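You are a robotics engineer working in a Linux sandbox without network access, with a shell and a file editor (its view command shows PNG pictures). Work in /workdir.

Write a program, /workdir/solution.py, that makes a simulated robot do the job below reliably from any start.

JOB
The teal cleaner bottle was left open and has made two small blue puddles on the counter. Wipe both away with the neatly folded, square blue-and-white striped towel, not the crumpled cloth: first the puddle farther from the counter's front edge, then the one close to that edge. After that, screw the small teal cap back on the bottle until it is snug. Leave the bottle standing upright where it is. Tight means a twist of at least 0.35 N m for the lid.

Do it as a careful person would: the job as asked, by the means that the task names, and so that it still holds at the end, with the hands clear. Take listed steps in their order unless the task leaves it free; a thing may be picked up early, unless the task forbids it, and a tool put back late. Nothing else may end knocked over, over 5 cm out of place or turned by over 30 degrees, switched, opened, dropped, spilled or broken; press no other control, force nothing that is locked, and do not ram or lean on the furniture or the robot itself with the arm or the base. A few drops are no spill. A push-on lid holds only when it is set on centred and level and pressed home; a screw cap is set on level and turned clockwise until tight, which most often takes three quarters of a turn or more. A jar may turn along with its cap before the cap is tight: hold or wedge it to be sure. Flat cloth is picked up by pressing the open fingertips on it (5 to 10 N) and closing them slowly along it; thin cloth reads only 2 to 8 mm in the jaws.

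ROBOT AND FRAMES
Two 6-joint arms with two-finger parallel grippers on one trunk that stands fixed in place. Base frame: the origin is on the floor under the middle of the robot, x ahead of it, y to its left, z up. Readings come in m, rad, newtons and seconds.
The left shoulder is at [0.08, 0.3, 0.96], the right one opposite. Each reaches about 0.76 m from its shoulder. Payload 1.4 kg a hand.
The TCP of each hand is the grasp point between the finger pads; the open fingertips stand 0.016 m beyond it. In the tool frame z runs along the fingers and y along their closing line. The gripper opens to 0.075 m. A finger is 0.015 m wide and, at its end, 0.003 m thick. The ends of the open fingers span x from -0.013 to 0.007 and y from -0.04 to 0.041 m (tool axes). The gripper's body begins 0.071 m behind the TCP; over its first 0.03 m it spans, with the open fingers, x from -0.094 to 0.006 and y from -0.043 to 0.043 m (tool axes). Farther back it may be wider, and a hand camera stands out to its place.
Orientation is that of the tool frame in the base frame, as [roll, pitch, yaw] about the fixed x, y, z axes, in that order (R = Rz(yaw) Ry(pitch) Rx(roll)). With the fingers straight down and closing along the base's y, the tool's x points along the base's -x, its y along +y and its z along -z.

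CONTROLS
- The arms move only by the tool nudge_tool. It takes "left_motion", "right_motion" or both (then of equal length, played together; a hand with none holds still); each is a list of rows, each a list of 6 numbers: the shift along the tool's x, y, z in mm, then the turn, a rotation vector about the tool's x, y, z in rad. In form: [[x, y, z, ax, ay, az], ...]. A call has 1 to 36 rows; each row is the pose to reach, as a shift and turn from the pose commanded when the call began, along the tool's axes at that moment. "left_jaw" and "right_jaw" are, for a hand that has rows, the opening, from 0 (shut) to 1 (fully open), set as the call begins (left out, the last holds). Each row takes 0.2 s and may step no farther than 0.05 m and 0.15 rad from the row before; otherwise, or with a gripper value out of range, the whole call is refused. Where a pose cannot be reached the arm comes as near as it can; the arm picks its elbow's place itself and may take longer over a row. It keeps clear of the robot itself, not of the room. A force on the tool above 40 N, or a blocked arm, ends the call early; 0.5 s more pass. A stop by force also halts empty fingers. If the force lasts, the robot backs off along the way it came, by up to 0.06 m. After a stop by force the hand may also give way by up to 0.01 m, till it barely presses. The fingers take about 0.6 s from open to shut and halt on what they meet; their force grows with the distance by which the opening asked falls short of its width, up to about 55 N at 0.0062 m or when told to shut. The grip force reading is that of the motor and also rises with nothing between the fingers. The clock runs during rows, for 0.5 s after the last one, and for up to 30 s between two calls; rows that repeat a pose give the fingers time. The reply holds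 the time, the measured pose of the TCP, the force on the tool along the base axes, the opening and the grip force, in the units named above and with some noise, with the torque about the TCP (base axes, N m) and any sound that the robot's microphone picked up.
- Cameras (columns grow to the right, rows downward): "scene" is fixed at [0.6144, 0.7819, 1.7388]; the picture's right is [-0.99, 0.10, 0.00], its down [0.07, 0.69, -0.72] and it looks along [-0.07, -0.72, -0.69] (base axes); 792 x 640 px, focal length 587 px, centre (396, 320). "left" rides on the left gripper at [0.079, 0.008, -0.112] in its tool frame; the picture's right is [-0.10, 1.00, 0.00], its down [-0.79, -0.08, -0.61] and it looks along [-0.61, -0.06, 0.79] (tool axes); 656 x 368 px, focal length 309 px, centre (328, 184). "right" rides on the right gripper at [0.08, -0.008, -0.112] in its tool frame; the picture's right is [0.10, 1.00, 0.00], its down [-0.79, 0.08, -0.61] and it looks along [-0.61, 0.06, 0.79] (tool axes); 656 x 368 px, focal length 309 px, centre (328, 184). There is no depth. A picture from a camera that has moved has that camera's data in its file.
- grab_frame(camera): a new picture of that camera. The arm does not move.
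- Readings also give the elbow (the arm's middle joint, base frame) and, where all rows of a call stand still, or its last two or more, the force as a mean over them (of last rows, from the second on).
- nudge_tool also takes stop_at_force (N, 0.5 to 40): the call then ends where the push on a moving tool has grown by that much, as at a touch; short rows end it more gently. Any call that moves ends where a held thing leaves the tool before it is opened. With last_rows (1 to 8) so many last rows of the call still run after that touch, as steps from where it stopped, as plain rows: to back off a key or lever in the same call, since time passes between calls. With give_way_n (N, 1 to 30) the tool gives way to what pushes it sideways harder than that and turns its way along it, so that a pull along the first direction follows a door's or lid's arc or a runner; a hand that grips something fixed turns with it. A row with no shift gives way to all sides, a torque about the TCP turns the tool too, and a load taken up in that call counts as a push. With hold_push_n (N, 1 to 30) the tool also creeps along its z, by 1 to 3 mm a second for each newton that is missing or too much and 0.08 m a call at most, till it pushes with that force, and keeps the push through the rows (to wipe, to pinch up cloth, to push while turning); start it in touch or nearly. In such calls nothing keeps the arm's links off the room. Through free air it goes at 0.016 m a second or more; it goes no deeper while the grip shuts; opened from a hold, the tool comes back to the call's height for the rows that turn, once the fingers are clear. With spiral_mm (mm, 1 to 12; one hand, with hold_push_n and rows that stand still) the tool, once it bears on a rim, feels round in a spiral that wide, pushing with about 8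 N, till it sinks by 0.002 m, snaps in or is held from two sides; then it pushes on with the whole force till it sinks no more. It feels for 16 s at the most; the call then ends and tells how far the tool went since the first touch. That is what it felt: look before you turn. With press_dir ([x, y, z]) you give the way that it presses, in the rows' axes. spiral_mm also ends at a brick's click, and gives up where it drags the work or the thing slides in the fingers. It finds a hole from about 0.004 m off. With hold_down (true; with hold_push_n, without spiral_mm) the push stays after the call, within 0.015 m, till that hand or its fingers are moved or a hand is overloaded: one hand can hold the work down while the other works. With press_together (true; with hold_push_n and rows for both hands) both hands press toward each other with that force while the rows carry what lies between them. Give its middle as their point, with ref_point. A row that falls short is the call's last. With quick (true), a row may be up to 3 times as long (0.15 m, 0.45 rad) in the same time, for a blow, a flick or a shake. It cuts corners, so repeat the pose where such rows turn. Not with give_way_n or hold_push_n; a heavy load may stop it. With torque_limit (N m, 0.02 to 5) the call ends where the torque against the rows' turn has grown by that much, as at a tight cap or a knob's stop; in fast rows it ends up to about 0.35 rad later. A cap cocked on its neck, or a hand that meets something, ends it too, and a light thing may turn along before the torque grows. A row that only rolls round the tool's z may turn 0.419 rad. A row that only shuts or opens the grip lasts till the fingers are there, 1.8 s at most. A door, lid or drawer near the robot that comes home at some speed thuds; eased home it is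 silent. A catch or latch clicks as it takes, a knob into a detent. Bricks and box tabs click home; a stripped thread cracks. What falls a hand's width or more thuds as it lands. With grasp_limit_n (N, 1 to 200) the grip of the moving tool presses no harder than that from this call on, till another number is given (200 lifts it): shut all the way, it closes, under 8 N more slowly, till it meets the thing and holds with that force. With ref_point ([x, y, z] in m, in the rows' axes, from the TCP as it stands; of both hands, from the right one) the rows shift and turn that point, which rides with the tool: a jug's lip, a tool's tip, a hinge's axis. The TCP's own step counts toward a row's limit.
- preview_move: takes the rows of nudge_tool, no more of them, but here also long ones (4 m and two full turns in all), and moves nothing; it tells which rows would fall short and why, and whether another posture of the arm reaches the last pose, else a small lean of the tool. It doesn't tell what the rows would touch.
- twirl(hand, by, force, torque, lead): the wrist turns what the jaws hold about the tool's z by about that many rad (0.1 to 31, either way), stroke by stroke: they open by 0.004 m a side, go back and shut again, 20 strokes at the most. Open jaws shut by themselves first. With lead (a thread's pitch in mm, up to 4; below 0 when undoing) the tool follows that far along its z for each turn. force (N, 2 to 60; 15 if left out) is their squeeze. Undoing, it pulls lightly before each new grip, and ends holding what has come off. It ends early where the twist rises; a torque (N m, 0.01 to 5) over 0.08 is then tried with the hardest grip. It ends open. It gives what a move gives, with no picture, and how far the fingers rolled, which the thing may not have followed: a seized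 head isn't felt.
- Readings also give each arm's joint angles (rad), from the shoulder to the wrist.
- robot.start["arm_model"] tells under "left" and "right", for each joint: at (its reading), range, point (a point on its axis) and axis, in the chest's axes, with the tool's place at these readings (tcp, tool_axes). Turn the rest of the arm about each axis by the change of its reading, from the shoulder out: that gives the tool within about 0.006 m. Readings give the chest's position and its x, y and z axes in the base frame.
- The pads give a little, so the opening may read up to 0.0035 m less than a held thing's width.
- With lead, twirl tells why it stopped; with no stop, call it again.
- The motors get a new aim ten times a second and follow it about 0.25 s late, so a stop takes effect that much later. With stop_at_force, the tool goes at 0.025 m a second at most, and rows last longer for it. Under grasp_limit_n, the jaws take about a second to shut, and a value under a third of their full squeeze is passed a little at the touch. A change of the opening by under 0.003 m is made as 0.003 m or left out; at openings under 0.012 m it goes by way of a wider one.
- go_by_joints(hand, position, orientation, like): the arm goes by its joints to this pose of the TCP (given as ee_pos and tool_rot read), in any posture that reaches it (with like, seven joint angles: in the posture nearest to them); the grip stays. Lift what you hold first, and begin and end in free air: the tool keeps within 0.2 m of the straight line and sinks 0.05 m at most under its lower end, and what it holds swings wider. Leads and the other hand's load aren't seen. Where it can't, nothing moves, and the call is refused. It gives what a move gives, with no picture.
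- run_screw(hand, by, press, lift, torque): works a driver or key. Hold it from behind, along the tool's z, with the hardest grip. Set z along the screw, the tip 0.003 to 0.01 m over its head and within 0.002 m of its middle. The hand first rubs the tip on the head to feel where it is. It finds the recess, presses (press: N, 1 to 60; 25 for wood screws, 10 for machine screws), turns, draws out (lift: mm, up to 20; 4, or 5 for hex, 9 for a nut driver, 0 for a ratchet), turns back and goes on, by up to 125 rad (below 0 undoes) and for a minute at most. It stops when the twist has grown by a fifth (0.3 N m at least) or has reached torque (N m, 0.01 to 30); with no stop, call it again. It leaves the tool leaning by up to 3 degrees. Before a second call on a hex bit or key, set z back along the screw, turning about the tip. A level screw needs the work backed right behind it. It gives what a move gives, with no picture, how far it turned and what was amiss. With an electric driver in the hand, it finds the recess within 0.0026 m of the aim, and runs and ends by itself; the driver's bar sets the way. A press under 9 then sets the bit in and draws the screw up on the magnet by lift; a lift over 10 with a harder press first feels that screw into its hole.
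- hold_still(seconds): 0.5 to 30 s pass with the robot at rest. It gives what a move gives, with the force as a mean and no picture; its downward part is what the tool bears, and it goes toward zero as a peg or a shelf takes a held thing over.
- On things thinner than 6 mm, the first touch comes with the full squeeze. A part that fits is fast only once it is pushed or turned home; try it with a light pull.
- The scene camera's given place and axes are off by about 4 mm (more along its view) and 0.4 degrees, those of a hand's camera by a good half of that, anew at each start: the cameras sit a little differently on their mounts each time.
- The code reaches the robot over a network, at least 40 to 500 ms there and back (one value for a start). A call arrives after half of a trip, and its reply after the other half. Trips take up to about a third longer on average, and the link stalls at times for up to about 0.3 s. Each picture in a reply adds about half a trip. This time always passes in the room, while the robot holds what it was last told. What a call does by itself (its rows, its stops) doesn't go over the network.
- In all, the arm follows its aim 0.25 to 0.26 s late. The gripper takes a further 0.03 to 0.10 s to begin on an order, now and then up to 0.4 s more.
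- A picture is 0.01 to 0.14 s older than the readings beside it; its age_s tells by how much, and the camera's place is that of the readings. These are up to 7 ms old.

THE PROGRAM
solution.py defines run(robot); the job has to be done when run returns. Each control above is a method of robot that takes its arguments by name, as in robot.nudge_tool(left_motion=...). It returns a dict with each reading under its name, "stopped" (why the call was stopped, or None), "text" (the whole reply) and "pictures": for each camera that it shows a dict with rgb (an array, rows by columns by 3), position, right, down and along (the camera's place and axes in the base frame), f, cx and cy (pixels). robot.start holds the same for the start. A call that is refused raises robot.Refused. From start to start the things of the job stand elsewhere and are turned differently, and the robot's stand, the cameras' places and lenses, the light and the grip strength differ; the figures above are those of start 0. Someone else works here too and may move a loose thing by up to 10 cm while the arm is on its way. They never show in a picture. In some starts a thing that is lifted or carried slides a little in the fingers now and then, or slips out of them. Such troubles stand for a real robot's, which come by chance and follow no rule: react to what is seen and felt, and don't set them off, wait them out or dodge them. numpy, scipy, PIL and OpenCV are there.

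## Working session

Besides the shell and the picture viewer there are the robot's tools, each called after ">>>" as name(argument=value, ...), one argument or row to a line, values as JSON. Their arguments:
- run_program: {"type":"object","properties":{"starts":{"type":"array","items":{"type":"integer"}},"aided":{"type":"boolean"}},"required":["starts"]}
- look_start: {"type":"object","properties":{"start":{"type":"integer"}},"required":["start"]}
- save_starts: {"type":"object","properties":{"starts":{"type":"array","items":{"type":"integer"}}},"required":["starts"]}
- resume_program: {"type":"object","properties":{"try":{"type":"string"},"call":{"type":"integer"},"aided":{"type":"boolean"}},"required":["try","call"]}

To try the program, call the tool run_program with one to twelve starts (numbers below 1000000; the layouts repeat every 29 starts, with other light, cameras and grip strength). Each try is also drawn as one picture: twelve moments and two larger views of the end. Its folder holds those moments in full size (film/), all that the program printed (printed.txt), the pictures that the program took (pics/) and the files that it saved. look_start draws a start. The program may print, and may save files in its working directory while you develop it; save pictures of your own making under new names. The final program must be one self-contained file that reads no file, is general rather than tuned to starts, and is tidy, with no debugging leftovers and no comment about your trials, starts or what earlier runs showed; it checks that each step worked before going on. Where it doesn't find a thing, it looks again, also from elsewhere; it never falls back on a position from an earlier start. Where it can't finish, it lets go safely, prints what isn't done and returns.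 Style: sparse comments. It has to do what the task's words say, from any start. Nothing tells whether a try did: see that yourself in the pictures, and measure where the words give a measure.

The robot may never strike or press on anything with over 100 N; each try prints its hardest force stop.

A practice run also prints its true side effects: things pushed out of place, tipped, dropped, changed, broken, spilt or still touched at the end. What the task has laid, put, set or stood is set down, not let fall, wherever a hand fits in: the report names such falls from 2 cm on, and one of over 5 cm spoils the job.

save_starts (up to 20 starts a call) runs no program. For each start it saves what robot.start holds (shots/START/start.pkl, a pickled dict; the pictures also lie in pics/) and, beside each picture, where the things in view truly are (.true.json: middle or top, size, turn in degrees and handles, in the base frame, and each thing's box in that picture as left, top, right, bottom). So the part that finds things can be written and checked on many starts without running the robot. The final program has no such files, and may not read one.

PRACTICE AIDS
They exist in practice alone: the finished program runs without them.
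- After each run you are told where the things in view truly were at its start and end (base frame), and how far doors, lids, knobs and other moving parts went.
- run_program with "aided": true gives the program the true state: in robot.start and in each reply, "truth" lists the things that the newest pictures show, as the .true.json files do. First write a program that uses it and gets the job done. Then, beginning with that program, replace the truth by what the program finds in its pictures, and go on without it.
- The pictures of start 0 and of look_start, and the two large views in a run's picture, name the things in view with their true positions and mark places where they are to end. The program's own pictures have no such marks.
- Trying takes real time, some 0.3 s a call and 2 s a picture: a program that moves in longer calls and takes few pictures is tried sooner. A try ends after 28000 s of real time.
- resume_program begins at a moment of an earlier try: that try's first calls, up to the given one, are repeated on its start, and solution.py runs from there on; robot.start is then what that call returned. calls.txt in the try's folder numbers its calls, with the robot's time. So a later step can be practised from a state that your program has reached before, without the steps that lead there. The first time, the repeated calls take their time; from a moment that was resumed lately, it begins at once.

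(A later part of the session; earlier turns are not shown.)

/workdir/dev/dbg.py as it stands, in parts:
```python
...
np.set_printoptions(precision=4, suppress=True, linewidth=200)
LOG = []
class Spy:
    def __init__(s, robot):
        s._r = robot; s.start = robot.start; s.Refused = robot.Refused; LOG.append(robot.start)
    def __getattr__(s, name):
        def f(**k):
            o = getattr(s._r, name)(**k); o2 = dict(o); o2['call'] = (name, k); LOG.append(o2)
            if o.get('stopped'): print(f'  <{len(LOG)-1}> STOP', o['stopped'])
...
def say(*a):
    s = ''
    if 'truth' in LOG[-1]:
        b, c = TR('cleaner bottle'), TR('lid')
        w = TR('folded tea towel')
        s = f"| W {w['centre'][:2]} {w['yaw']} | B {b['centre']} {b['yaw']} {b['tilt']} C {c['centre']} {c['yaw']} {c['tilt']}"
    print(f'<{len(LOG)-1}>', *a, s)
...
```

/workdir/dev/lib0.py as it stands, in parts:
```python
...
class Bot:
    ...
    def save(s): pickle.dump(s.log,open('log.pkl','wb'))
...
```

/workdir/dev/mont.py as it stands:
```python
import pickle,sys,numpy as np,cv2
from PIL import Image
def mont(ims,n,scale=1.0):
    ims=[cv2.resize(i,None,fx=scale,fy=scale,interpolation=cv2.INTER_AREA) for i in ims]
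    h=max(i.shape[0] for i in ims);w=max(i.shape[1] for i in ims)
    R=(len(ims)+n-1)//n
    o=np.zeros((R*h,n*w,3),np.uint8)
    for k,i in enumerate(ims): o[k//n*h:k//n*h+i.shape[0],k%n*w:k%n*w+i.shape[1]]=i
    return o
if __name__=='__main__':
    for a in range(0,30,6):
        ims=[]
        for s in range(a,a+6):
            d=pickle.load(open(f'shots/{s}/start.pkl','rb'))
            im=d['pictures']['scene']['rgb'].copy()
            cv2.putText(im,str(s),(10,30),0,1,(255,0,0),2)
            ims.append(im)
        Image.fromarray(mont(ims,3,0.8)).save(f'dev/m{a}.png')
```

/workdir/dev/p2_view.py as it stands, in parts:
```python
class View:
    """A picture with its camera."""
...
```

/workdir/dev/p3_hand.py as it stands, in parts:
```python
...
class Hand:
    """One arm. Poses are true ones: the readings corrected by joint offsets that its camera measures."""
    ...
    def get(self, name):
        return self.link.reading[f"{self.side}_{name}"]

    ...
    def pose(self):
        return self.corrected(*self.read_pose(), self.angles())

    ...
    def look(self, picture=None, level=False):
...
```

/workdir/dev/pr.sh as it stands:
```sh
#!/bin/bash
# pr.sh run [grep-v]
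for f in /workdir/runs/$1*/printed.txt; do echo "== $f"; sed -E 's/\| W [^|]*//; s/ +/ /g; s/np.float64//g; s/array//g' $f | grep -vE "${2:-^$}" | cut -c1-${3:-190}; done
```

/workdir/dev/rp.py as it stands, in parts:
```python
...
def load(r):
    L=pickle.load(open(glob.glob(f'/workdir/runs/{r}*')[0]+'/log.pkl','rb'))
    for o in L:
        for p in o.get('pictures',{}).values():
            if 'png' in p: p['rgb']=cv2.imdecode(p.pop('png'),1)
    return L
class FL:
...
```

>>> run_program(
  starts=[12,1,2],
  aided=true,
)

```text
start 12: the program ran to its end; ended at 269 s after 195 calls; force stops 0; side effects: folded tea towel was laid on the spill, not wiped over it; picture: runs/018_start12/film.png
truly, at the start (base frame, m): folded tea towel middle [0.68, 0.3, 0.922], turned -90.0 degrees; cleaner bottle middle [0.627, -0.282, 1.038], turned 148.0 degrees; lid middle [0.55, -0.08, 0.926], turned -90.0 degrees; utensil drawer middle [0.688, 0.228, 0.727], slid to 0.0 (shut 0.0, open 0.42); towel drawer middle [0.687, -0.44, 0.725], slid to 0.0 (shut 0.0, open 0.42); dish cloth middle [0.702, 0.532, 0.927], its own corners [[0.622, 0.569, 0.915], [0.635, 0.51, 0.916], [0.769, 0.43, 0.915], [0.778, 0.639, 0.915]], 53% lying open
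truly, at the end (base frame, m): folded tea towel middle [0.68, 0.3, 0.922], turned -90.0 degrees; cleaner bottle middle [0.616, -0.283, 1.038], turned 150.0 degrees; lid middle [0.616, -0.283, 1.154], turned 54.0 degrees
truly, parts that move: utensil drawer slides from 0 (shut) to 420 (open) mm: 0 at the start, 0 to 0 on the way, 0 at the end; towel drawer slides from 0 (shut) to 420 (open) mm: 0 at the start, 0 to 0 on the way, 0 at the end
1.154] 50.0 0
<150>   twist 19 [0.35 0.18] 0.7 | W [0.68, 0.3] -90.0 | B [0.558, -0.215, 1.038] 125.0 0 C [0.558, -0.215, 1.154] 42.0 0
<152>   twist 16 [0.42 0.18] 1.0 | W [0.68, 0.3] -90.0 | B [0.558, -0.215, 1.038] 125.0 0 C [0.558, -0.215, 1.154] 40.0 0
<154>   twist 13 [0.49 0.25] 1.3 | W [0.68, 0.3] -90.0 | B [0.558, -0.215, 1.038] 124.0 0 C [0.558, -0.214, 1.154] 37.0 0
<156>   twist 10 [0.54 0.35] 1.2 | W [0.68, 0.3] -90.0 | B [0.558, -0.214, 1.038] 124.0 0 C [0.558, -0.214, 1.154] 34.0 0
<158>   twist 7 [0.55 0.36] 1.6 | W [0.68, 0.3] -90.0 | B [0.558, -0.215, 1.038] 124.0 0 C [0.558, -0.214, 1.154] 32.0 0
<160>   twist 5 [0.57 0.43] 1.8 | W [0.68, 0.3] -90.0 | B [0.557, -0.214, 1.038] 124.0 0 C [0.557, -0.213, 1.154] 30.0 1
<162>   twist 2 [0.77 0.54] 1.9 | W [0.68, 0.3] -90.0 | B [0.557, -0.214, 1.038] 123.0 1 C [0.557, -0.213, 1.154] 27.0 1
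<167> bottle [ 0.5429 -0.2016  0.9123  2.121 ] 121.52656106601665 0.7741935483870968 | W [0.68, 0.3] -90.0 | B [0.557, -0.215, 1.038] 124.0 0 C [0.557, -0.214, 1.154] 28.0 0
<167> back [ 63.3633 -68.5538   0.    ] 25.85846263593399 | W [0.68, 0.3] -90.0 | B [0.557, -0.215, 1.038] 124.0 0 C [0.557, -0.214, 1.154] 28.0 0
<175> lifted 4.5 6.769270693719909 0.09867398923293709 | W [0.68, 0.3] -90.0 | B [0.555, -0.215, 1.043] 124.0 1 C [0.556, -0.214, 1.159] 28.0 1
<177>   carry 8.39983492273988 4.130008253863 | W [0.68, 0.3] -90.0 | B [0.565, -0.227, 1.045] 129.0 0 C [0.566, -0.226, 1.16] 33.0 0
<179>   carry 10.229743041899386 4.068521101768026 | W [0.68, 0.3] -90.0 | B [0.579, -0.241, 1.047] 134.0 0 C [0.579, -0.24, 1.163] 38.0 0
<181>   carry 10.821443539687836 3.9774489247836287 | W [0.68, 0.3] -90.0 | B [0.592, -0.254, 1.047] 140.0 0 C [0.592, -0.253, 1.163] 43.0 0
<183>   carry 10.596323438173627 3.897632752874942 | W [0.68, 0.3] -90.0 | B [0.605, -0.269, 1.047] 145.0 0 C [0.605, -0.268, 1.163] 49.0 0
<185>   carry 9.353056903246948 3.8799799077125896 | W [0.68, 0.3] -90.0 | B [0.617, -0.282, 1.046] 150.0 1 C [0.618, -0.281, 1.162] 54.0 1
<187> bottle [ 0.6074 -0.2724  0.918   2.5793] 147.7839943170211 0.6212121212121212 | W [0.68, 0.3] -90.0 | B [0.618, -0.282, 1.038] 150.0 1 C [0.619, -0.281, 1.154] 54.0 1
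<187> back [ 2.433  -0.1321  0.    ] -0.39897061507044657 | W [0.68, 0.3] -90.0 | B [0.618, -0.282, 1.038] 150.0 1 C [0.619, -0.281, 1.154] 54.0 1
<195> end | W [0.68, 0.3] -90.0 | B [0.616, -0.283, 1.038] 150.0 0 C [0.616, -0.283, 1.154] 54.0 0
Not done: wiping the far puddle, wiping the near puddle.

start 1: the program ran to its end; ended at 322 s after 238 calls; force stops 0; side effects: folded tea towel was laid on the spill, not wiped over it; picture: runs/018_start1/film.png
truly, at the start (base frame, m): folded tea towel middle [0.68, 0.35, 0.922], turned -90.0 degrees; cleaner bottle middle [0.644, -0.222, 1.038], turned 52.0 degrees; lid middle [0.55, -0.03, 0.926], turned -90.0 degrees; utensil drawer middle [0.688, 0.278, 0.727], slid to 0.0 (shut 0.0, open 0.42); towel drawer middle [0.687, -0.39, 0.725], slid to 0.0 (shut 0.0, open 0.42); dish cloth middle [0.702, 0.582, 0.927], its own corners [[0.622, 0.619, 0.915], [0.635, 0.56, 0.916], [0.769, 0.48, 0.915], [0.778, 0.689, 0.915]], 53% lying open; mug middle [0.805, -0.33, 0.961], turned -120.0 degrees
truly, at the end (base frame, m): folded tea towel middle [0.68, 0.35, 0.922], turned -90.0 degrees; cleaner bottle middle [0.649, -0.24, 1.038], turned 54.0 degrees; lid middle [0.649, -0.24, 1.154], turned 54.0 degrees
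truly, parts that move: utensil drawer slides from 0 (shut) to 420 (open) mm: 0 at the start, 0 to 0 on the way, 0 at the end; towel drawer slides from 0 (shut) to 420 (open) mm: 0 at the start, 0 to 0 on the way, 0 at the end
ft the tool; the commanded pose is now the measured one
Trouble: the bottle slipped while it was moved.
<186> bottle [ 0.6152 -0.1742  0.9043 -0.1583] -9.0674323502237 0.8901098901098901 | W [0.68, 0.35] -90.0 | B [0.618, -0.183, 1.038] -9.0 0 C [0.618, -0.183, 1.154] -9.0 0
<194> regrip [ 0.6238 -0.1922  1.1547] [ 0.6251 -0.1919  1.1542] | W [0.68, 0.35] -90.0 | B [0.618, -0.183, 1.038] -9.0 0 C [0.618, -0.183, 1.154] -9.0 0
<198> back [ 30.941  -55.8676   0.    ] 64.0743461727251 | W [0.68, 0.35] -90.0 | B [0.618, -0.185, 1.038] -9.0 1 C [0.618, -0.186, 1.154] -9.0 1
<202> regrip [ 0.6211 -0.1918  1.1545] [ 0.6238 -0.1922  1.1547] | W [0.68, 0.35] -90.0 | B [0.618, -0.183, 1.038] -9.0 0 C [0.618, -0.183, 1.154] -9.0 0
<212> lifted 3.9000000000000004 7.118440766242129 0.012033100516246583 | W [0.68, 0.35] -90.0 | B [0.614, -0.184, 1.044] -10.0 1 C [0.615, -0.184, 1.159] -10.0 1
<214>   carry 2.3883396842916405 3.8305830157854133 | W [0.68, 0.35] -90.0 | B [0.622, -0.188, 1.038] -1.0 1 C [0.623, -0.188, 1.154] -1.0 1
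<216>   carry 2.5751629545593957 4.151824868057439 | W [0.68, 0.35] -90.0 | B [0.626, -0.197, 1.039] 9.0 1 C [0.628, -0.198, 1.154] 9.0 1
<218>   carry 4.041820933018414 4.399733821406513 | W [0.68, 0.35] -90.0 | B [0.632, -0.206, 1.039] 17.0 1 C [0.633, -0.206, 1.155] 17.0 1
<220>   carry 3.3566170328978018 4.681902969761618 | W [0.68, 0.35] -90.0 | B [0.635, -0.216, 1.039] 26.0 1 C [0.637, -0.217, 1.154] 26.0 1
<222>   carry 21.040415220868745 4.079882208718175 | W [0.68, 0.35] -90.0 | B [0.639, -0.224, 1.057] 35.0 2 C [0.636, -0.225, 1.172] 35.0 2
<224>   carry 13.30517882639004 3.8646232673986676 | W [0.68, 0.35] -90.0 | B [0.644, -0.233, 1.05] 44.0 1 C [0.642, -0.235, 1.166] 44.0 1
<226>   carry 12.438223487339028 3.692712093031711 | W [0.68, 0.35] -90.0 | B [0.648, -0.242, 1.049] 53.0 1 C [0.648, -0.243, 1.165] 54.0 1
<228> bottle [ 0.6343 -0.2411  0.9241  1.0141] 58.10363903897603 0.3125 | W [0.68, 0.35] -90.0 | B [0.649, -0.242, 1.038] 54.0 1 C [0.65, -0.243, 1.154] 54.0 1
<230> bottle [ 0.6469 -0.2564  0.9131  0.9892] 56.67749314835018 0.7586206896551724 | W [0.68, 0.35] -90.0 | B [0.649, -0.241, 1.038] 54.0 1 C [0.65, -0.243, 1.154] 54.0 1
<230> back [-7.9452 17.3323  0.    ] -1.6705793258487913 | W [0.68, 0.35] -90.0 | B [0.649, -0.241, 1.038] 54.0 1 C [0.65, -0.243, 1.154] 54.0 1
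<238> end | W [0.68, 0.35] -90.0 | B [0.649, -0.24, 1.038] 54.0 0 C [0.649, -0.24, 1.154] 54.0 0
Not done: wiping the far puddle, wiping the near puddle.

start 2: the program ran to its end; ended at 291 s after 201 calls; force stops 0; side effects: folded tea towel was laid on the spill, not wiped over it; picture: runs/018_start2/film.png
truly, at the start (base frame, m): folded tea towel middle [0.68, 0.3, 0.922], turned -90.0 degrees; cleaner bottle middle [0.543, -0.16, 1.038], turned -169.0 degrees; lid middle [0.55, -0.08, 0.926], turned -90.0 degrees; utensil drawer middle [0.688, 0.228, 0.727], slid to 0.0 (shut 0.0, open 0.42); towel drawer middle [0.687, -0.44, 0.725], slid to 0.0 (shut 0.0, open 0.42); dish cloth middle [0.702, 0.532, 0.927], its own corners [[0.622, 0.569, 0.915], [0.635, 0.51, 0.916], [0.769, 0.43, 0.915], [0.778, 0.639, 0.915]], 53% lying open; mug middle [0.805, -0.38, 0.961], turned -120.0 degrees
truly, at the end (base frame, m): folded tea towel middle [0.68, 0.3, 0.922], turned -90.0 degrees; cleaner bottle middle [0.542, -0.157, 1.038], turned -166.0 degrees; lid middle [0.542, -0.157, 1.154], turned -3.0 degrees
truly, parts that move: utensil drawer slides from 0 (shut) to 420 (open) mm: 0 at the start, 0 to 0 on the way, 0 at the end; towel drawer slides from 0 (shut) to 420 (open) mm: 0 at the start, 0 to 0 on the way, 0 at the end
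[0.528, -0.149, 1.154] -48.0 1
<155>   twist 16 [0.5  0.36] -0.0 | W [0.68, 0.3] -90.0 | B [0.529, -0.15, 1.039] 136.0 1 C [0.527, -0.149, 1.154] -51.0 1
<157>   twist 13 [0.56 0.39] 0.4 | W [0.68, 0.3] -90.0 | B [0.529, -0.151, 1.039] 136.0 1 C [0.527, -0.149, 1.154] -54.0 1
<159>   twist 10 [0.63 0.41] 0.7 | W [0.68, 0.3] -90.0 | B [0.528, -0.151, 1.039] 136.0 1 C [0.526, -0.149, 1.154] -56.0 2
<161>   twist 8 [0.68 0.53] 0.7 | W [0.68, 0.3] -90.0 | B [0.528, -0.152, 1.039] 136.0 2 C [0.526, -0.149, 1.154] -59.0 2
<163>   twist 5 [0.76 0.56] 0.7 | W [0.68, 0.3] -90.0 | B [0.527, -0.152, 1.039] 135.0 2 C [0.525, -0.149, 1.155] -62.0 2
<168> bottle [ 0.5288 -0.1465  0.9087 -0.8229] -47.150854184074426 0.5578947368421052 | W [0.68, 0.3] -90.0 | B [0.527, -0.152, 1.039] 134.0 2 C [0.525, -0.149, 1.155] -63.0 2
<168> back [10.6896 -8.9188  0.    ] 59.270405970658295 | W [0.68, 0.3] -90.0 | B [0.527, -0.152, 1.039] 134.0 2 C [0.525, -0.149, 1.155] -63.0 2
<170> bottle [ 0.4724 -0.1704  0.9128  1.5192] 87.04463424677381 0.25 | W [0.68, 0.3] -90.0 | B [0.52, -0.146, 1.038] -166.0 1 C [0.52, -0.147, 1.154] -4.0 0
<172> bottle [ 0.5228 -0.1427  0.917   0.2023] 11.593449076078993 0.6966292134831461 | W [0.68, 0.3] -90.0 | B [0.52, -0.146, 1.038] -166.0 1 C [0.52, -0.147, 1.154] -4.0 1
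<172> back [ 19.2141 -14.5049   0.    ] 0.5261027105048727 | W [0.68, 0.3] -90.0 | B [0.52, -0.146, 1.038] -166.0 1 C [0.52, -0.147, 1.154] -4.0 1
<176> regrip [ 0.5162 -0.147   1.1603] [ 0.5238 -0.1499  1.1608] | W [0.68, 0.3] -90.0 | B [0.52, -0.145, 1.038] -166.0 0 C [0.52, -0.145, 1.154] -3.0 0
<187> lifted 5.1000000000000005 9.733103352834727 0.01838371375694016 | W [0.68, 0.3] -90.0 | B [0.522, -0.142, 1.046] -166.0 1 C [0.521, -0.143, 1.161] -4.0 1
<189>   carry 13.601289496003588 4.469935525199816 | W [0.68, 0.3] -90.0 | B [0.531, -0.149, 1.05] -166.0 1 C [0.529, -0.15, 1.166] -4.0 1
<191>   carry 12.48468695735827 4.295701177331897 | W [0.68, 0.3] -90.0 | B [0.544, -0.157, 1.049] -166.0 1 C [0.543, -0.158, 1.165] -3.0 1
<193> bottle [ 0.5397 -0.1581  0.9236  0.2789] 15.980317844632928 0.6 | W [0.68, 0.3] -90.0 | B [0.543, -0.158, 1.038] -166.0 0 C [0.543, -0.158, 1.154] -3.0 0
<193> back [-4.5621  2.5035  0.    ] -3.8607660580490566 | W [0.68, 0.3] -90.0 | B [0.543, -0.158, 1.038] -166.0 0 C [0.543, -0.158, 1.154] -3.0 0
<201> end | W [0.68, 0.3] -90.0 | B [0.542, -0.157, 1.038] -166.0 0 C [0.542, -0.157, 1.154] -3.0 0
Not done: wiping the far puddle, wiping the near puddle.
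```

```bash
cd /workdir/dev; ./pr.sh 018_start1/ 'XXX' 200 2>/dev/null | head -0; sed -E 's/\| W [^|]*//; s/ +/ /g; s/np.float64//g; s/array//g; s/([0-9]\.[0-9]{4})[0-9]+/\1/g' ../runs/018_start1/printed.txt | cut -c1-170 | head -110
```

```text
<10> cap [ 0.5382 -0.0293 0.926 ] [ 0.6368 -0.2175 0.9127 0.9127] | B [0.644, -0.222, 1.038] 52.0 0 C [0.55, -0.03, 0.926] -90.0 0
<13> inspect [ 0.6502 -0.2312 0.9154 0.8344] 0.5172 0.4630 0.4461 | B [0.644, -0.222, 1.038] 52.0 0 C [0.55, -0.03, 0.926] -90.0 0
<13> close look [ 0.5642 -0.0363 0.9214] | B [0.644, -0.222, 1.038] 52.0 0 C [0.55, -0.03, 0.926] -90.0 0
<13> grasp right [ 0. 11.] 0.066 | B [0.644, -0.222, 1.038] 52.0 0 C [0.55, -0.03, 0.926] -90.0 0
<16> close look [ 0.56 -0.0419 0.9252] | B [0.644, -0.222, 1.038] 52.0 0 C [0.55, -0.03, 0.926] -90.0 0
<21> at cap [0.2766 0.0013 2.0854] | B [0.644, -0.222, 1.038] 52.0 0 C [0.55, -0.03, 0.926] -90.0 0
<22> gripped 0.0381 | B [0.644, -0.222, 1.038] 52.0 0 C [0.55, -0.033, 0.926] -90.0 0
<25> bottle [ 0.6364 -0.2178 0.9133 0.9601] 55.0069 0.9354 | B [0.644, -0.222, 1.038] 52.0 0 C [0.536, -0.234, 1.179] -84.0 2
<26> sight [ 0.6509 -0.2323 1.1492] held [-1.839 -2.3689 -5.9044] [-1.5354 -0.0672] 1.0 [-110.7788 -11.2404 30.9849] | B [0.644, -0.222, 1.038] 52.0 0 C [0.536, -0.234, 1
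<30> sight [ 0.6479 -0.2308 1.1487] held [-1.9211 -2.3306 -6.5406] [-2.6037 -2.2603] 1.0 [ 2.0736 -1.6306 40.7059] | B [0.644, -0.222, 1.038] 52.0 0 C [0.647, -0.223, 1.1
<33> lower [ 0.3882 -0.5498 31.5924] -8 | B [0.644, -0.222, 1.038] 52.0 0 C [0.645, -0.224, 1.179] -40.0 1
<34> lower [-1.3893 -0.0772 27.796 ] -8 | B [0.644, -0.222, 1.038] 52.0 0 C [0.643, -0.223, 1.174] -40.0 1
<35> lower [-0.9132 -0.5681 27.331 ] -4 | B [0.644, -0.222, 1.038] 52.0 0 C [0.644, -0.224, 1.174] -40.0 1
<36> lower [ 0.0652 0.2537 26.858 ] -1 | B [0.644, -0.222, 1.038] 52.0 0 C [0.645, -0.224, 1.174] -40.0 0
<37> lower [-0.4467 0.2655 27.031 ] 3 | B [0.644, -0.222, 1.038] 52.0 0 C [0.644, -0.223, 1.174] -40.0 1
<38> lower [-0.2634 0.2665 26.8761] 7 | B [0.644, -0.222, 1.038] 52.0 0 C [0.644, -0.223, 1.174] -40.0 1
<39> lower [-0.2898 -0.0285 27.2259] 12 | B [0.644, -0.222, 1.038] 52.0 0 C [0.644, -0.223, 1.175] -40.0 2
<40> lower [-0.4042 0.4968 27.0609] 16 | B [0.644, -0.222, 1.038] 52.0 0 C [0.644, -0.223, 1.175] -40.0 3
<41> lower [-0.369 0.55 27.0331] 20 | B [0.644, -0.222, 1.038] 52.0 0 C [0.644, -0.223, 1.175] -40.0 4
<42> lower [-0.4031 0.1025 26.9643] 23 | B [0.644, -0.222, 1.038] 52.0 0 C [0.644, -0.223, 1.175] -40.0 4
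<43> lower [-1.7544 0.7473 8.9058] 9 | B [0.644, -0.222, 1.038] 52.0 0 C [0.643, -0.222, 1.157] -40.0 1
<46> bottle [ 0.6366 -0.2118 0.9121 0.5536] 31.7178 0.75 | B [0.643, -0.216, 1.038] 32.0 1 C [0.645, -0.217, 1.156] -123.0 1
<46> engaged [83.7369 60.4478] [-0.7033 2.4198 -0.1443] | B [0.643, -0.216, 1.038] 32.0 1 C [0.645, -0.217, 1.156] -123.0 1
<50> regrip [ 0.6472 -0.2232 1.1575] [ 0.6461 -0.2301 1.1577] | B [0.642, -0.215, 1.038] 32.0 0 C [0.642, -0.215, 1.156] -123.0 0
<56> bottle [ 0.6455 -0.2041 0.9039 0.194 ] 11.1137 0.7936 | B [0.646, -0.214, 1.039] 11.0 1 C [0.644, -0.216, 1.156] 158.0 1
<56> engaged [ 80. 119.8437] [ 0.2778 -0.3755 0.5536] | B [0.646, -0.214, 1.039] 11.0 1 C [0.644, -0.216, 1.156] 158.0 1
<56> into reach (([-0.0448, 0.0399, 0. ]), (-0.8521)) | B [0.646, -0.214, 1.039] 11.0 1 C [0.644, -0.216, 1.156] 158.0 1
<60> regrip [ 0.6526 -0.2212 1.1572] [ 0.6472 -0.2232 1.1575] | B [0.647, -0.212, 1.038] 11.0 0 C [0.647, -0.212, 1.155] 158.0 0
<70> lifted 4.5 7.4018 0.0367 | B [0.646, -0.215, 1.043] 11.0 1 C [0.647, -0.215, 1.161] 158.0 1
<72> carry 3.1577 4.3921 | B [0.641, -0.211, 1.038] 2.0 1 C [0.643, -0.211, 1.156] 149.0 1
<74> carry 3.8594 4.6491 | B [0.631, -0.202, 1.039] -8.0 1 C [0.632, -0.202, 1.156] 139.0 1
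<76> carry 6.3005 4.7841 | B [0.621, -0.193, 1.042] -17.0 0 C [0.621, -0.193, 1.159] 130.0 0
<78> carry 6.0481 4.9317 | B [0.611, -0.184, 1.042] -27.0 0 C [0.61, -0.184, 1.159] 120.0 0
<80> carry 18.7470 4.4443 | B [0.6, -0.177, 1.056] -37.0 2 C [0.596, -0.179, 1.173] 110.0 2
<82> bottle [ 0.5897 -0.1718 0.9091 -0.6297] -36.0770 0.8241 | B [0.596, -0.178, 1.038] -36.0 0 C [0.596, -0.178, 1.155] 110.0 0
<86> regrip [ 0.6017 -0.1845 1.157 ] [ 0.6024 -0.1833 1.1575] | B [0.596, -0.178, 1.038] -36.0 0 C [0.596, -0.178, 1.155] 111.0 0
<91> left sees [ 0.5872 -0.1873 0.9164 -0.623 ] 0.4677 | B [0.597, -0.178, 1.038] -36.0 1 C [0.597, -0.179, 1.155] 110.0 1
<93> left sees [ 0.5848 -0.1849 0.9147 -0.6026] 0.4666 | B [0.596, -0.178, 1.038] -36.0 0 C [0.597, -0.179, 1.155] 110.0 1
<97> left grip 0.0597 [ 4.8206 -1.2367 4.4604] | B [0.596, -0.179, 1.038] -36.0 1 C [0.597, -0.179, 1.155] 110.0 1
<99> twist 48 [0.04 0.08] 1.0 | B [0.596, -0.179, 1.038] -36.0 0 C [0.597, -0.18, 1.155] 102.0 1
<101> twist 39 [0.04 0.04] 0.9 | B [0.596, -0.179, 1.038] -36.0 1 C [0.597, -0.18, 1.155] 93.0 1
<103> twist 30 [0.07 0.13] 1.0 | B [0.596, -0.179, 1.038] -36.0 0 C [0.597, -0.18, 1.155] 85.0 1
<105> twist 22 [0.1 0.01] 0.8 | B [0.597, -0.179, 1.038] -36.0 1 C [0.598, -0.179, 1.155] 76.0 1
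<107> twist 13 [ 0.15 -0.02] 0.6 | B [0.597, -0.179, 1.038] -36.0 1 C [0.597, -0.179, 1.155] 67.0 0
<109> twist 6 [0.06 0.01] 0.7 | B [0.596, -0.179, 1.038] -36.0 0 C [0.597, -0.18, 1.155] 60.0 0
<113> regrip [ 0.6035 -0.1861 1.1573] [ 0.6017 -0.1845 1.157 ] | B [0.596, -0.179, 1.038] -36.0 0 C [0.597, -0.18, 1.155] 60.0 0
<117> twist 47 [0.08 0.05] 1.3 | B [0.596, -0.179, 1.038] -36.0 1 C [0.598, -0.18, 1.155] 52.0 1
<119> twist 39 [0.06 0.05] 0.9 | B [0.596, -0.179, 1.038] -36.0 1 C [0.597, -0.18, 1.155] 43.0 1
<121> twist 30 [0.13 0.03] 1.1 | B [0.597, -0.179, 1.038] -36.0 1 C [0.598, -0.18, 1.155] 34.0 1
<123> twist 22 [0.06 0.04] 0.8 | B [0.597, -0.179, 1.038] -36.0 1 C [0.598, -0.18, 1.155] 26.0 1
<125> twist 13 [ 0.13 -0. ] 0.8 | B [0.597, -0.179, 1.038] -36.0 1 C [0.598, -0.179, 1.154] 17.0 0
<127> twist 6 [0.11 0.05] 0.5 | B [0.596, -0.179, 1.038] -36.0 0 C [0.597, -0.179, 1.154] 9.0 0
<131> regrip [ 0.6028 -0.1863 1.1558] [ 0.6035 -0.1861 1.1573] | B [0.596, -0.179, 1.038] -36.0 0 C [0.597, -0.18, 1.154] 9.0 0
<137> twist 47 [0.08 0.01] 1.2 | B [0.597, -0.179, 1.038] -36.0 1 C [0.598, -0.18, 1.154] 1.0 1
<139> twist 39 [0.09 0.04] 1.3 | B [0.597, -0.179, 1.038] -36.0 1 C [0.598, -0.18, 1.154] -8.0 1
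<141> twist 30 [0.26 0.11] 1.5 | B [0.597, -0.179, 1.038] -36.0 1 C [0.598, -0.18, 1.154] -16.0 1
<143> twist 21 [0.53 0.36] 1.9 | B [0.597, -0.179, 1.038] -36.0 1 C [0.599, -0.179, 1.154] -24.0 1
<145> twist 19 [0.5 0.34] 2.1 | B [0.597, -0.179, 1.038] -36.0 0 C [0.598, -0.179, 1.154] -27.0 0
<147> twist 16 [0.6 0.42] 2.3 | B [0.597, -0.179, 1.038] -36.0 0 C [0.598, -0.178, 1.154] -29.0 0
<149> twist 13 [0.67 0.5 ] 2.5 | B [0.597, -0.178, 1.038] -36.0 1 C [0.598, -0.178, 1.154] -32.0 1
<151> twist 10 [0.7 0.51] 2.3 | B [0.598, -0.178, 1.038] -36.0 1 C [0.598, -0.178, 1.154] -34.0 1
<153> twist 7 [0.73 0.47] 2.8 | B [0.597, -0.178, 1.038] -36.0 1 C [0.598, -0.178, 1.154] -37.0 1
<158> bottle [ 0.5904 -0.1737 0.9109 -0.611 ] -35.0091 0.7391 | B [0.598, -0.179, 1.038] -37.0 0 C [0.598, -0.178, 1.154] -37.0 0
<158> back [ 42.8202 -44.5397 0. ] 90.0160 | B [0.598, -0.179, 1.038] -37.0 0 C [0.598, -0.178, 1.154] -37.0 0
<162> regrip [ 0.5998 -0.1885 1.1547] [ 0.6028 -0.1863 1.1558] | B [0.597, -0.179, 1.038] -37.0 0 C [0.597, -0.179, 1.154] -37.0 0
<176> lifted 4.5 6.0896 0.0373 | B [0.599, -0.177, 1.043] -36.0 2 C [0.597, -0.18, 1.159] -36.0 2
<178> carry 2.2255 4.4387 | B [0.606, -0.179, 1.039] -27.0 2 C [0.604, -0.182, 1.154] -27.0 2
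<180> carry 3.8072 4.6983 | B [0.611, -0.184, 1.04] -17.0 2 C [0.61, -0.188, 1.155] -17.0 2
 <181> STOP stopped in row 3 (right hand): the held thing left the tool; the commanded pose is now the measured one
Trouble: the bottle slipped while it was moved.
<186> bottle [ 0.6152 -0.1742 0.9043 -0.1583] -9.0674 0.8901 | B [0.618, -0.183, 1.038] -9.0 0 C [0.618, -0.183, 1.154] -9.0 0
<194> regrip [ 0.6238 -0.1922 1.1547] [ 0.6251 -0.1919 1.1542] | B [0.618, -0.183, 1.038] -9.0 0 C [0.618, -0.183, 1.154] -9.0 0
<198> back [ 30.941 -55.8676 0. ] 64.0743 | B [0.618, -0.185, 1.038] -9.0 1 C [0.618, -0.186, 1.154] -9.0 1
<202> regrip [ 0.6211 -0.1918 1.1545] [ 0.6238 -0.1922 1.1547] | B [0.618, -0.183, 1.038] -9.0 0 C [0.618, -0.183, 1.154] -9.0 0
<212> lifted 3.9000 7.1184 0.0120 | B [0.614, -0.184, 1.044] -10.0 1 C [0.615, -0.184, 1.159] -10.0 1
<214> carry 2.3883 3.8305 | B [0.622, -0.188, 1.038] -1.0 1 C [0.623, -0.188, 1.154] -1.0 1
<216> carry 2.5751 4.1518 | B [0.626, -0.197, 1.039] 9.0 1 C [0.628, -0.198, 1.154] 9.0 1
<218> carry 4.0418 4.3997 | B [0.632, -0.206, 1.039] 17.0 1 C [0.633, -0.206, 1.155] 17.0 1
<220> carry 3.3566 4.6819 | B [0.635, -0.216, 1.039] 26.0 1 C [0.637, -0.217, 1.154] 26.0 1
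<222> carry 21.0404 4.0798 | B [0.639, -0.224, 1.057] 35.0 2 C [0.636, -0.225, 1.172] 35.0 2
<224> carry 13.3051 3.8646 | B [0.644, -0.233, 1.05] 44.0 1 C [0.642, -0.235, 1.166] 44.0 1
<226> carry 12.4382 3.6927 | B [0.648, -0.242, 1.049] 53.0 1 C [0.648, -0.243, 1.165] 54.0 1
<228> bottle [ 0.6343 -0.2411 0.9241 1.0141] 58.1036 0.3125 | B [0.649, -0.242, 1.038] 54.0 1 C [0.65, -0.243, 1.154] 54.0 1
<230> bottle [ 0.6469 -0.2564 0.9131 0.9892] 56.6774 0.7586 | B [0.649, -0.241, 1.038] 54.0 1 C [0.65, -0.243, 1.154] 54.0 1
<230> back [-7.9452 17.3323 0. ] -1.6705 | B [0.649, -0.241, 1.038] 54.0 1 C [0.65, -0.243, 1.154] 54.0 1
<238> end | B [0.649, -0.24, 1.038] 54.0 0 C [0.649, -0.24, 1.154] 54.0 0
Not done: wiping the far puddle, wiping the near puddle.
```

```bash
cd /workdir/dev; cat > pr.sh <<'E'
#!/bin/bash
# pr.sh runglob [grep -E keep] [grep -v] [width]
for d in /workdir/runs/$1; do f=$d/say.txt; [ -f $f ] || f=$d/printed.txt; echo "== $d"; sed -E 's/\| W [^|]*//; s/ +/ /g; s/np.float64//g; s/array//g; s/([0-9]\.[0-9]{3})[0-9]+/\1/g; s/, /,/g' $f | grep -E "${2:-.}" | grep -vE "${3:-^$}" | cut -c1-${4:-170}; done
E
./pr.sh '018_start[12]*2' 'lower|sight|inspect|grasp|at cap' ; ./pr.sh '018_start2' 'lower|sight|inspect|grasp|at cap|left|engaged' 
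python3 - <<'E'
s=open('dbg.py').read()
s=s.replace("LOG = []\n","LOG = []\nSAY = open('say.txt', 'w')\n_print = print\ndef print(*a):\n    _print(*a, file=SAY, flush=True)\n    if not str(a[0]).startswith(('<', '  <')): _print(f'[{len(LOG)-1}]', *a)\n")
open('dbg.py','w').write(s)
E
```

```text
== /workdir/runs/018_start12
<13> inspect [ 0.625 -0.291 0.915 2.511] 0.328 0.452 0.440 | B [0.627,-0.282,1.038] 148.0 0 C [0.55,-0.08,0.926] -90.0 0
<13> grasp right [ 0. 11.] 0.066 | B [0.627,-0.282,1.038] 148.0 0 C [0.55,-0.08,0.926] -90.0 0
<21> at cap [-0.131 -0.212 2.398] | B [0.627,-0.282,1.038] 148.0 0 C [0.55,-0.08,0.926] -90.0 0
<26> sight [ 0.622 -0.289 1.150] held [-2.708 0.375 -6.151 ] [-0.726 0.273 ] 0.97 [-114.102 13.740 34.986] | B [0.627,-0.282,1.038] 148.0 0 C [0.515,-0.269,1.183] -88.0 2
<31> sight [ 0.617 -0.289 1.150] held [-2.784 1.360 -6.489] [-0.915 -1.145] 0.99 [ 4.518 0.858 36.188 ] | B [0.627,-0.282,1.038] 148.0 0 C [0.631,-0.282,1.184] -45.0 1
<33> sight [ 0.617 -0.289 1.150] held [-2.617 0.677 -6.401] [-0.787 -0.987] 1.0 [ 0.640 1.181 37.542] | B [0.627,-0.282,1.038] 148.0 0 C [0.627,-0.282,1.185] -45.0 1
<35> lower [-0.575 -0.342 35.611 ] -7 | B [0.627,-0.282,1.038] 148.0 0 C [0.626,-0.283,1.183] -46.0 1
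<36> lower [ 0.076 -0.255 32.829] -5 | B [0.627,-0.282,1.038] 148.0 0 C [0.627,-0.283,1.181] -45.0 1
<37> lower [ 0.632 -0.797 26.87 ] -7 | B [0.627,-0.282,1.038] 148.0 0 C [0.627,-0.284,1.174] -45.0 1
<38> lower [ 0.190 -0.447 26.63 ] -4 | B [0.627,-0.282,1.038] 148.0 0 C [0.627,-0.284,1.174] -45.0 1
<39> lower [-0.247 0.155 26.268] 0 | B [0.627,-0.282,1.038] 148.0 0 C [0.626,-0.284,1.174] -45.0 1
<40> lower [-0.778 -0.370 26.473] 4 | B [0.627,-0.282,1.038] 148.0 0 C [0.626,-0.283,1.174] -45.0 2
<41> lower [-0.309 0.584 26.143] 8 | B [0.627,-0.282,1.038] 148.0 0 C [0.626,-0.283,1.175] -45.0 2
<42> lower [-0.113 0.115 26.038] 12 | B [0.627,-0.282,1.038] 148.0 0 C [0.626,-0.283,1.175] -45.0 3
<43> lower [-0.237 0.408 25.984] 16 | B [0.627,-0.282,1.038] 148.0 0 C [0.626,-0.283,1.175] -45.0 4
<44> lower [ 0.031 0.453 25.587] 19 | B [0.627,-0.282,1.038] 148.0 0 C [0.626,-0.283,1.175] -45.0 4
<45> lower [-0.303 0.101 25.662] 24 | B [0.627,-0.282,1.038] 148.0 0 C [0.626,-0.283,1.175] -45.0 5
<46> lower [-0.235 0.253 25.434] 27 | B [0.627,-0.282,1.038] 148.0 0 C [0.626,-0.282,1.175] -45.0 6
<47> lower [-3.053 1.169 7.887] 14 | B [0.625,-0.282,1.039] 147.0 1 C [0.623,-0.281,1.157] -45.0 1
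== /workdir/runs/018_start2
<13> inspect [ 0.536 -0.160 0.919 0.228] 0.163 0.453 0.456 | B [0.543,-0.16,1.038] -169.0 0 C [0.55,-0.08,0.926] -90.0 0
<13> grasp right [-6. 11.] 0.053 | B [0.543,-0.16,1.038] -169.0 0 C [0.55,-0.08,0.926] -90.0 0
<21> at cap [0.091 0.506 2.437] | B [0.543,-0.16,1.038] -169.0 0 C [0.55,-0.08,0.926] -90.0 0
<26> sight [ 0.543 -0.162 1.153] held [-3.249 1.557 -9.151] [-0.883 -0.132] 0.93 [-109.516 -23.180 36.470] | B [0.543,-0.16,1.038] -169.0 0 C [0.44,-0.181,1.186] -65.0 5
<31> sight [ 0.536 -0.162 1.152] held [-2.863 1.337 -8.223] [ 1.979 -0.445] 0.81 [ 8.864 -0.019 37.009] | B [0.543,-0.16,1.038] -169.0 0 C [0.553,-0.158,1.186] -22.0 5
<34> sight [ 0.537 -0.162 1.153 ] held [-3.060 1.313 -8.460] [ 2.238 -1.768] 0.87 [-0.484 -1.099 36.730] | B [0.543,-0.16,1.038] -169.0 0 C [0.544,-0.158,1.186] -22.0 6
<35> lower [-0.048 -0.532 35.200] -4 | B [0.543,-0.16,1.038] -169.0 0 C [0.544,-0.158,1.184] -22.0 6
<36> lower [ 0.238 -0.117 30.037] -5 | B [0.543,-0.16,1.038] -169.0 0 C [0.545,-0.158,1.179] -22.0 6
<37> lower [-0.121 0.347 25.951] -5 | B [0.543,-0.16,1.038] -169.0 0 C [0.545,-0.158,1.175] -22.0 6
<38> lower [-0.678 0.387 23.388] -4 | B [0.543,-0.16,1.038] -168.0 0 C [0.544,-0.158,1.172] -22.0 6
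<39> lower [-0.489 0.012 23.286] 0 | B [0.543,-0.16,1.038] -169.0 0 C [0.544,-0.158,1.172] -22.0 5
<40> lower [-0.711 0.183 23.254] 4 | B [0.543,-0.16,1.038] -169.0 0 C [0.544,-0.158,1.173] -22.0 5
<41> lower [-0.235 0.241 23.062] 8 | B [0.543,-0.16,1.038] -168.0 0 C [0.544,-0.158,1.173] -22.0 4
<42> lower [ 0.451 0.410 23.289 ] 12 | B [0.543,-0.16,1.038] -168.0 0 C [0.545,-0.157,1.173] -22.0 4
<43> lower [ 0.247 0.474 23.271] 16 | B [0.543,-0.16,1.038] -168.0 0 C [0.544,-0.157,1.173] -21.0 4
<44> lower [-0.741 -0.525 22.926 ] 20 | B [0.543,-0.16,1.038] -168.0 0 C [0.543,-0.158,1.173] -21.0 4
<45> lower [-0.795 0.179 22.991] 24 | B [0.543,-0.16,1.038] -168.0 0 C [0.544,-0.158,1.174] -21.0 4
<46> lower [-0.262 0.594 23.068] 28 | B [0.544,-0.16,1.038] -169.0 0 C [0.544,-0.157,1.174] -21.0 4
<50> sight [ 0.536 -0.161 1.151] held [-2.552 1.293 -8.716 ] [ 1.136 -2.233] 0.87 [-0.002 -1.106 42.568] | B [0.543,-0.16,1.038] -169.0 0 C [0.544,-0.159,1.191] -22.0 5
<55> lower [ 0.203 -0.215 29.983] -8 | B [0.543,-0.16,1.038] -169.0 0 C [0.545,-0.159,1.178] -22.0 6
<56> lower [-0.909 0.006 29.797] -4 | B [0.543,-0.16,1.038] -169.0 0 C [0.544,-0.159,1.178] -22.0 6
<57> lower [-0.522 -0.304 25.690] -4 | B [0.543,-0.16,1.038] -169.0 0 C [0.544,-0.159,1.174] -22.0 6
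<58> lower [-1.213 0.202 23.173] -3 | B [0.543,-0.16,1.038] -169.0 0 C [0.543,-0.159,1.171] -22.0 6
<59> lower [-0.736 0.521 19.946] -2 | B [0.543,-0.16,1.038] -169.0 0 C [0.544,-0.158,1.168] -22.0 6
<60> lower [-0.492 0.680 15.446] -3 | B [0.543,-0.16,1.038] -169.0 0 C [0.544,-0.158,1.164] -22.0 6
<61> lower [-0.187 0.371 12.370] -2 | B [0.544,-0.159,1.038] -169.0 0 C [0.545,-0.158,1.16] -22.0 6
<64> engaged [80.214 80.666] [ 0.578 -2.645 0.350] | B [0.542,-0.159,1.038] -169.0 0 C [0.542,-0.159,1.158] -102.0 5
<73> engaged [ 80.795 138.963 ] [-1.792 1.858 -1.467] | B [0.536,-0.15,1.038] 166.0 1 C [0.537,-0.149,1.156] 178.0 1
<83> engaged [ 57.815 163.825] [-1.919 2.538 -1.437] | B [0.531,-0.148,1.038] 137.0 0 C [0.531,-0.147,1.156] 121.0 0
<93> left sees [ 0.517 -0.129 0.902 -0.610] 0.380 | B [0.531,-0.148,1.038] 138.0 0 C [0.531,-0.148,1.156] 122.0 0
<95> left sees [ 0.532 -0.138 0.917 -0.755] 0.466 | B [0.531,-0.148,1.038] 138.0 0 C [0.531,-0.148,1.156] 122.0 0
<99> left grip 0.059 [ 2.278 -2.018 6.247] | B [0.531,-0.148,1.038] 138.0 0 C [0.531,-0.148,1.156] 122.0 0
```

```bash
cd /workdir/dev; cat > t10.py <<'E'
from rp import *
L=load('018_start2')
link=FL(L[0]);h=Hand(link,'right');ims=[]
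for i,o in enumerate(L[:70]):
    if 'right_ee_pos' in o: link.reading=o
    if 'right' in o.get('pictures',{}):
        v=h.look(o['pictures']['right'],level=i<27)
        p,R=h.pose()
        print(i,np.degrees(h.offsets).round(1),len(h.lines[-1][2]),'roll',np.degrees(np.arcsin(R[2,1])).round(1),'pitch',np.degrees(np.arcsin(-R[2,2])).round(1))
        if i in(13,26,34): ims.append(v.rgb)
        if 'truth' in o: print([ {k:x[k] for k in x if k not in('box','size')} for x in o['truth'] if x['name']=='lid'][:1] if i in(26,34) else '')
for r,idx in(('018_start12',(168,175)),('018_start1/',(63,70))):
    L=load(r)
    a=[ (i,View(o['pictures']['right'])) for i,o in enumerate(L) if 'right' in o.get('pictures',{}) and idx[0]-2<=i<=idx[1]]
    print([(i,v.teal.sum()) for i,v in a]); 
ims+= [a[-2][1].rgb,a[-1][1].rgb]
Image.fromarray(mont(ims,2,1)).save('v.png')
E
sed -i "s#{r}\*')\[0\]+'/log.pkl'#{r}*'.replace('/*','/') if r.endswith('/') else f'/workdir/runs/{r}*')[0]+'/log.pkl'#" rp.py; sed -i "s#f'/workdir/runs/{r}\*'.replace('/\*','/') if#f'/workdir/runs/{r}' if#" rp.py; python3 t10.py
```

```text
0 [ 0.1  0.   0.   1.7  1.  -4.8] 78 roll -1.3 pitch 87.9

13 [ 0.1  0.   0.   1.8  1.  -5. ] 104 roll -0.0 pitch 62.6

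16 [ 0.   0.   0.   1.7  1.1 -5.1] 50 roll 0.4 pitch 39.5

26 [ 0.1  0.   0.   1.8  1.1 -5.1] 46 roll 0.0 pitch 10.9
[{'name': 'lid', 'centre': [0.44, -0.181, 1.186], 'yaw': -65.0, 'tilt': 5, 'foot_top_z': [1.172, 1.2]}]
31 [ 0.1  0.   0.   1.8  1.1 -5.1] 46 roll 0.4 pitch 11.2

34 [ 0.1  0.   0.   1.8  1.1 -5.1] 46 roll 0.6 pitch 11.3
[{'name': 'lid', 'centre': [0.544, -0.158, 1.186], 'yaw': -22.0, 'tilt': 6, 'foot_top_z': [1.171, 1.2]}]
50 [ 0.1  0.   0.   1.8  1.1 -5.1] 46 roll -0.1 pitch 10.7

68 [ 0.1  0.   0.   1.8  1.1 -5.1] 46 roll -0.2 pitch 10.8

[(168, np.int64(27677)), (175, np.int64(27842))]
[(63, np.int64(24463)), (70, np.int64(24397))]
```

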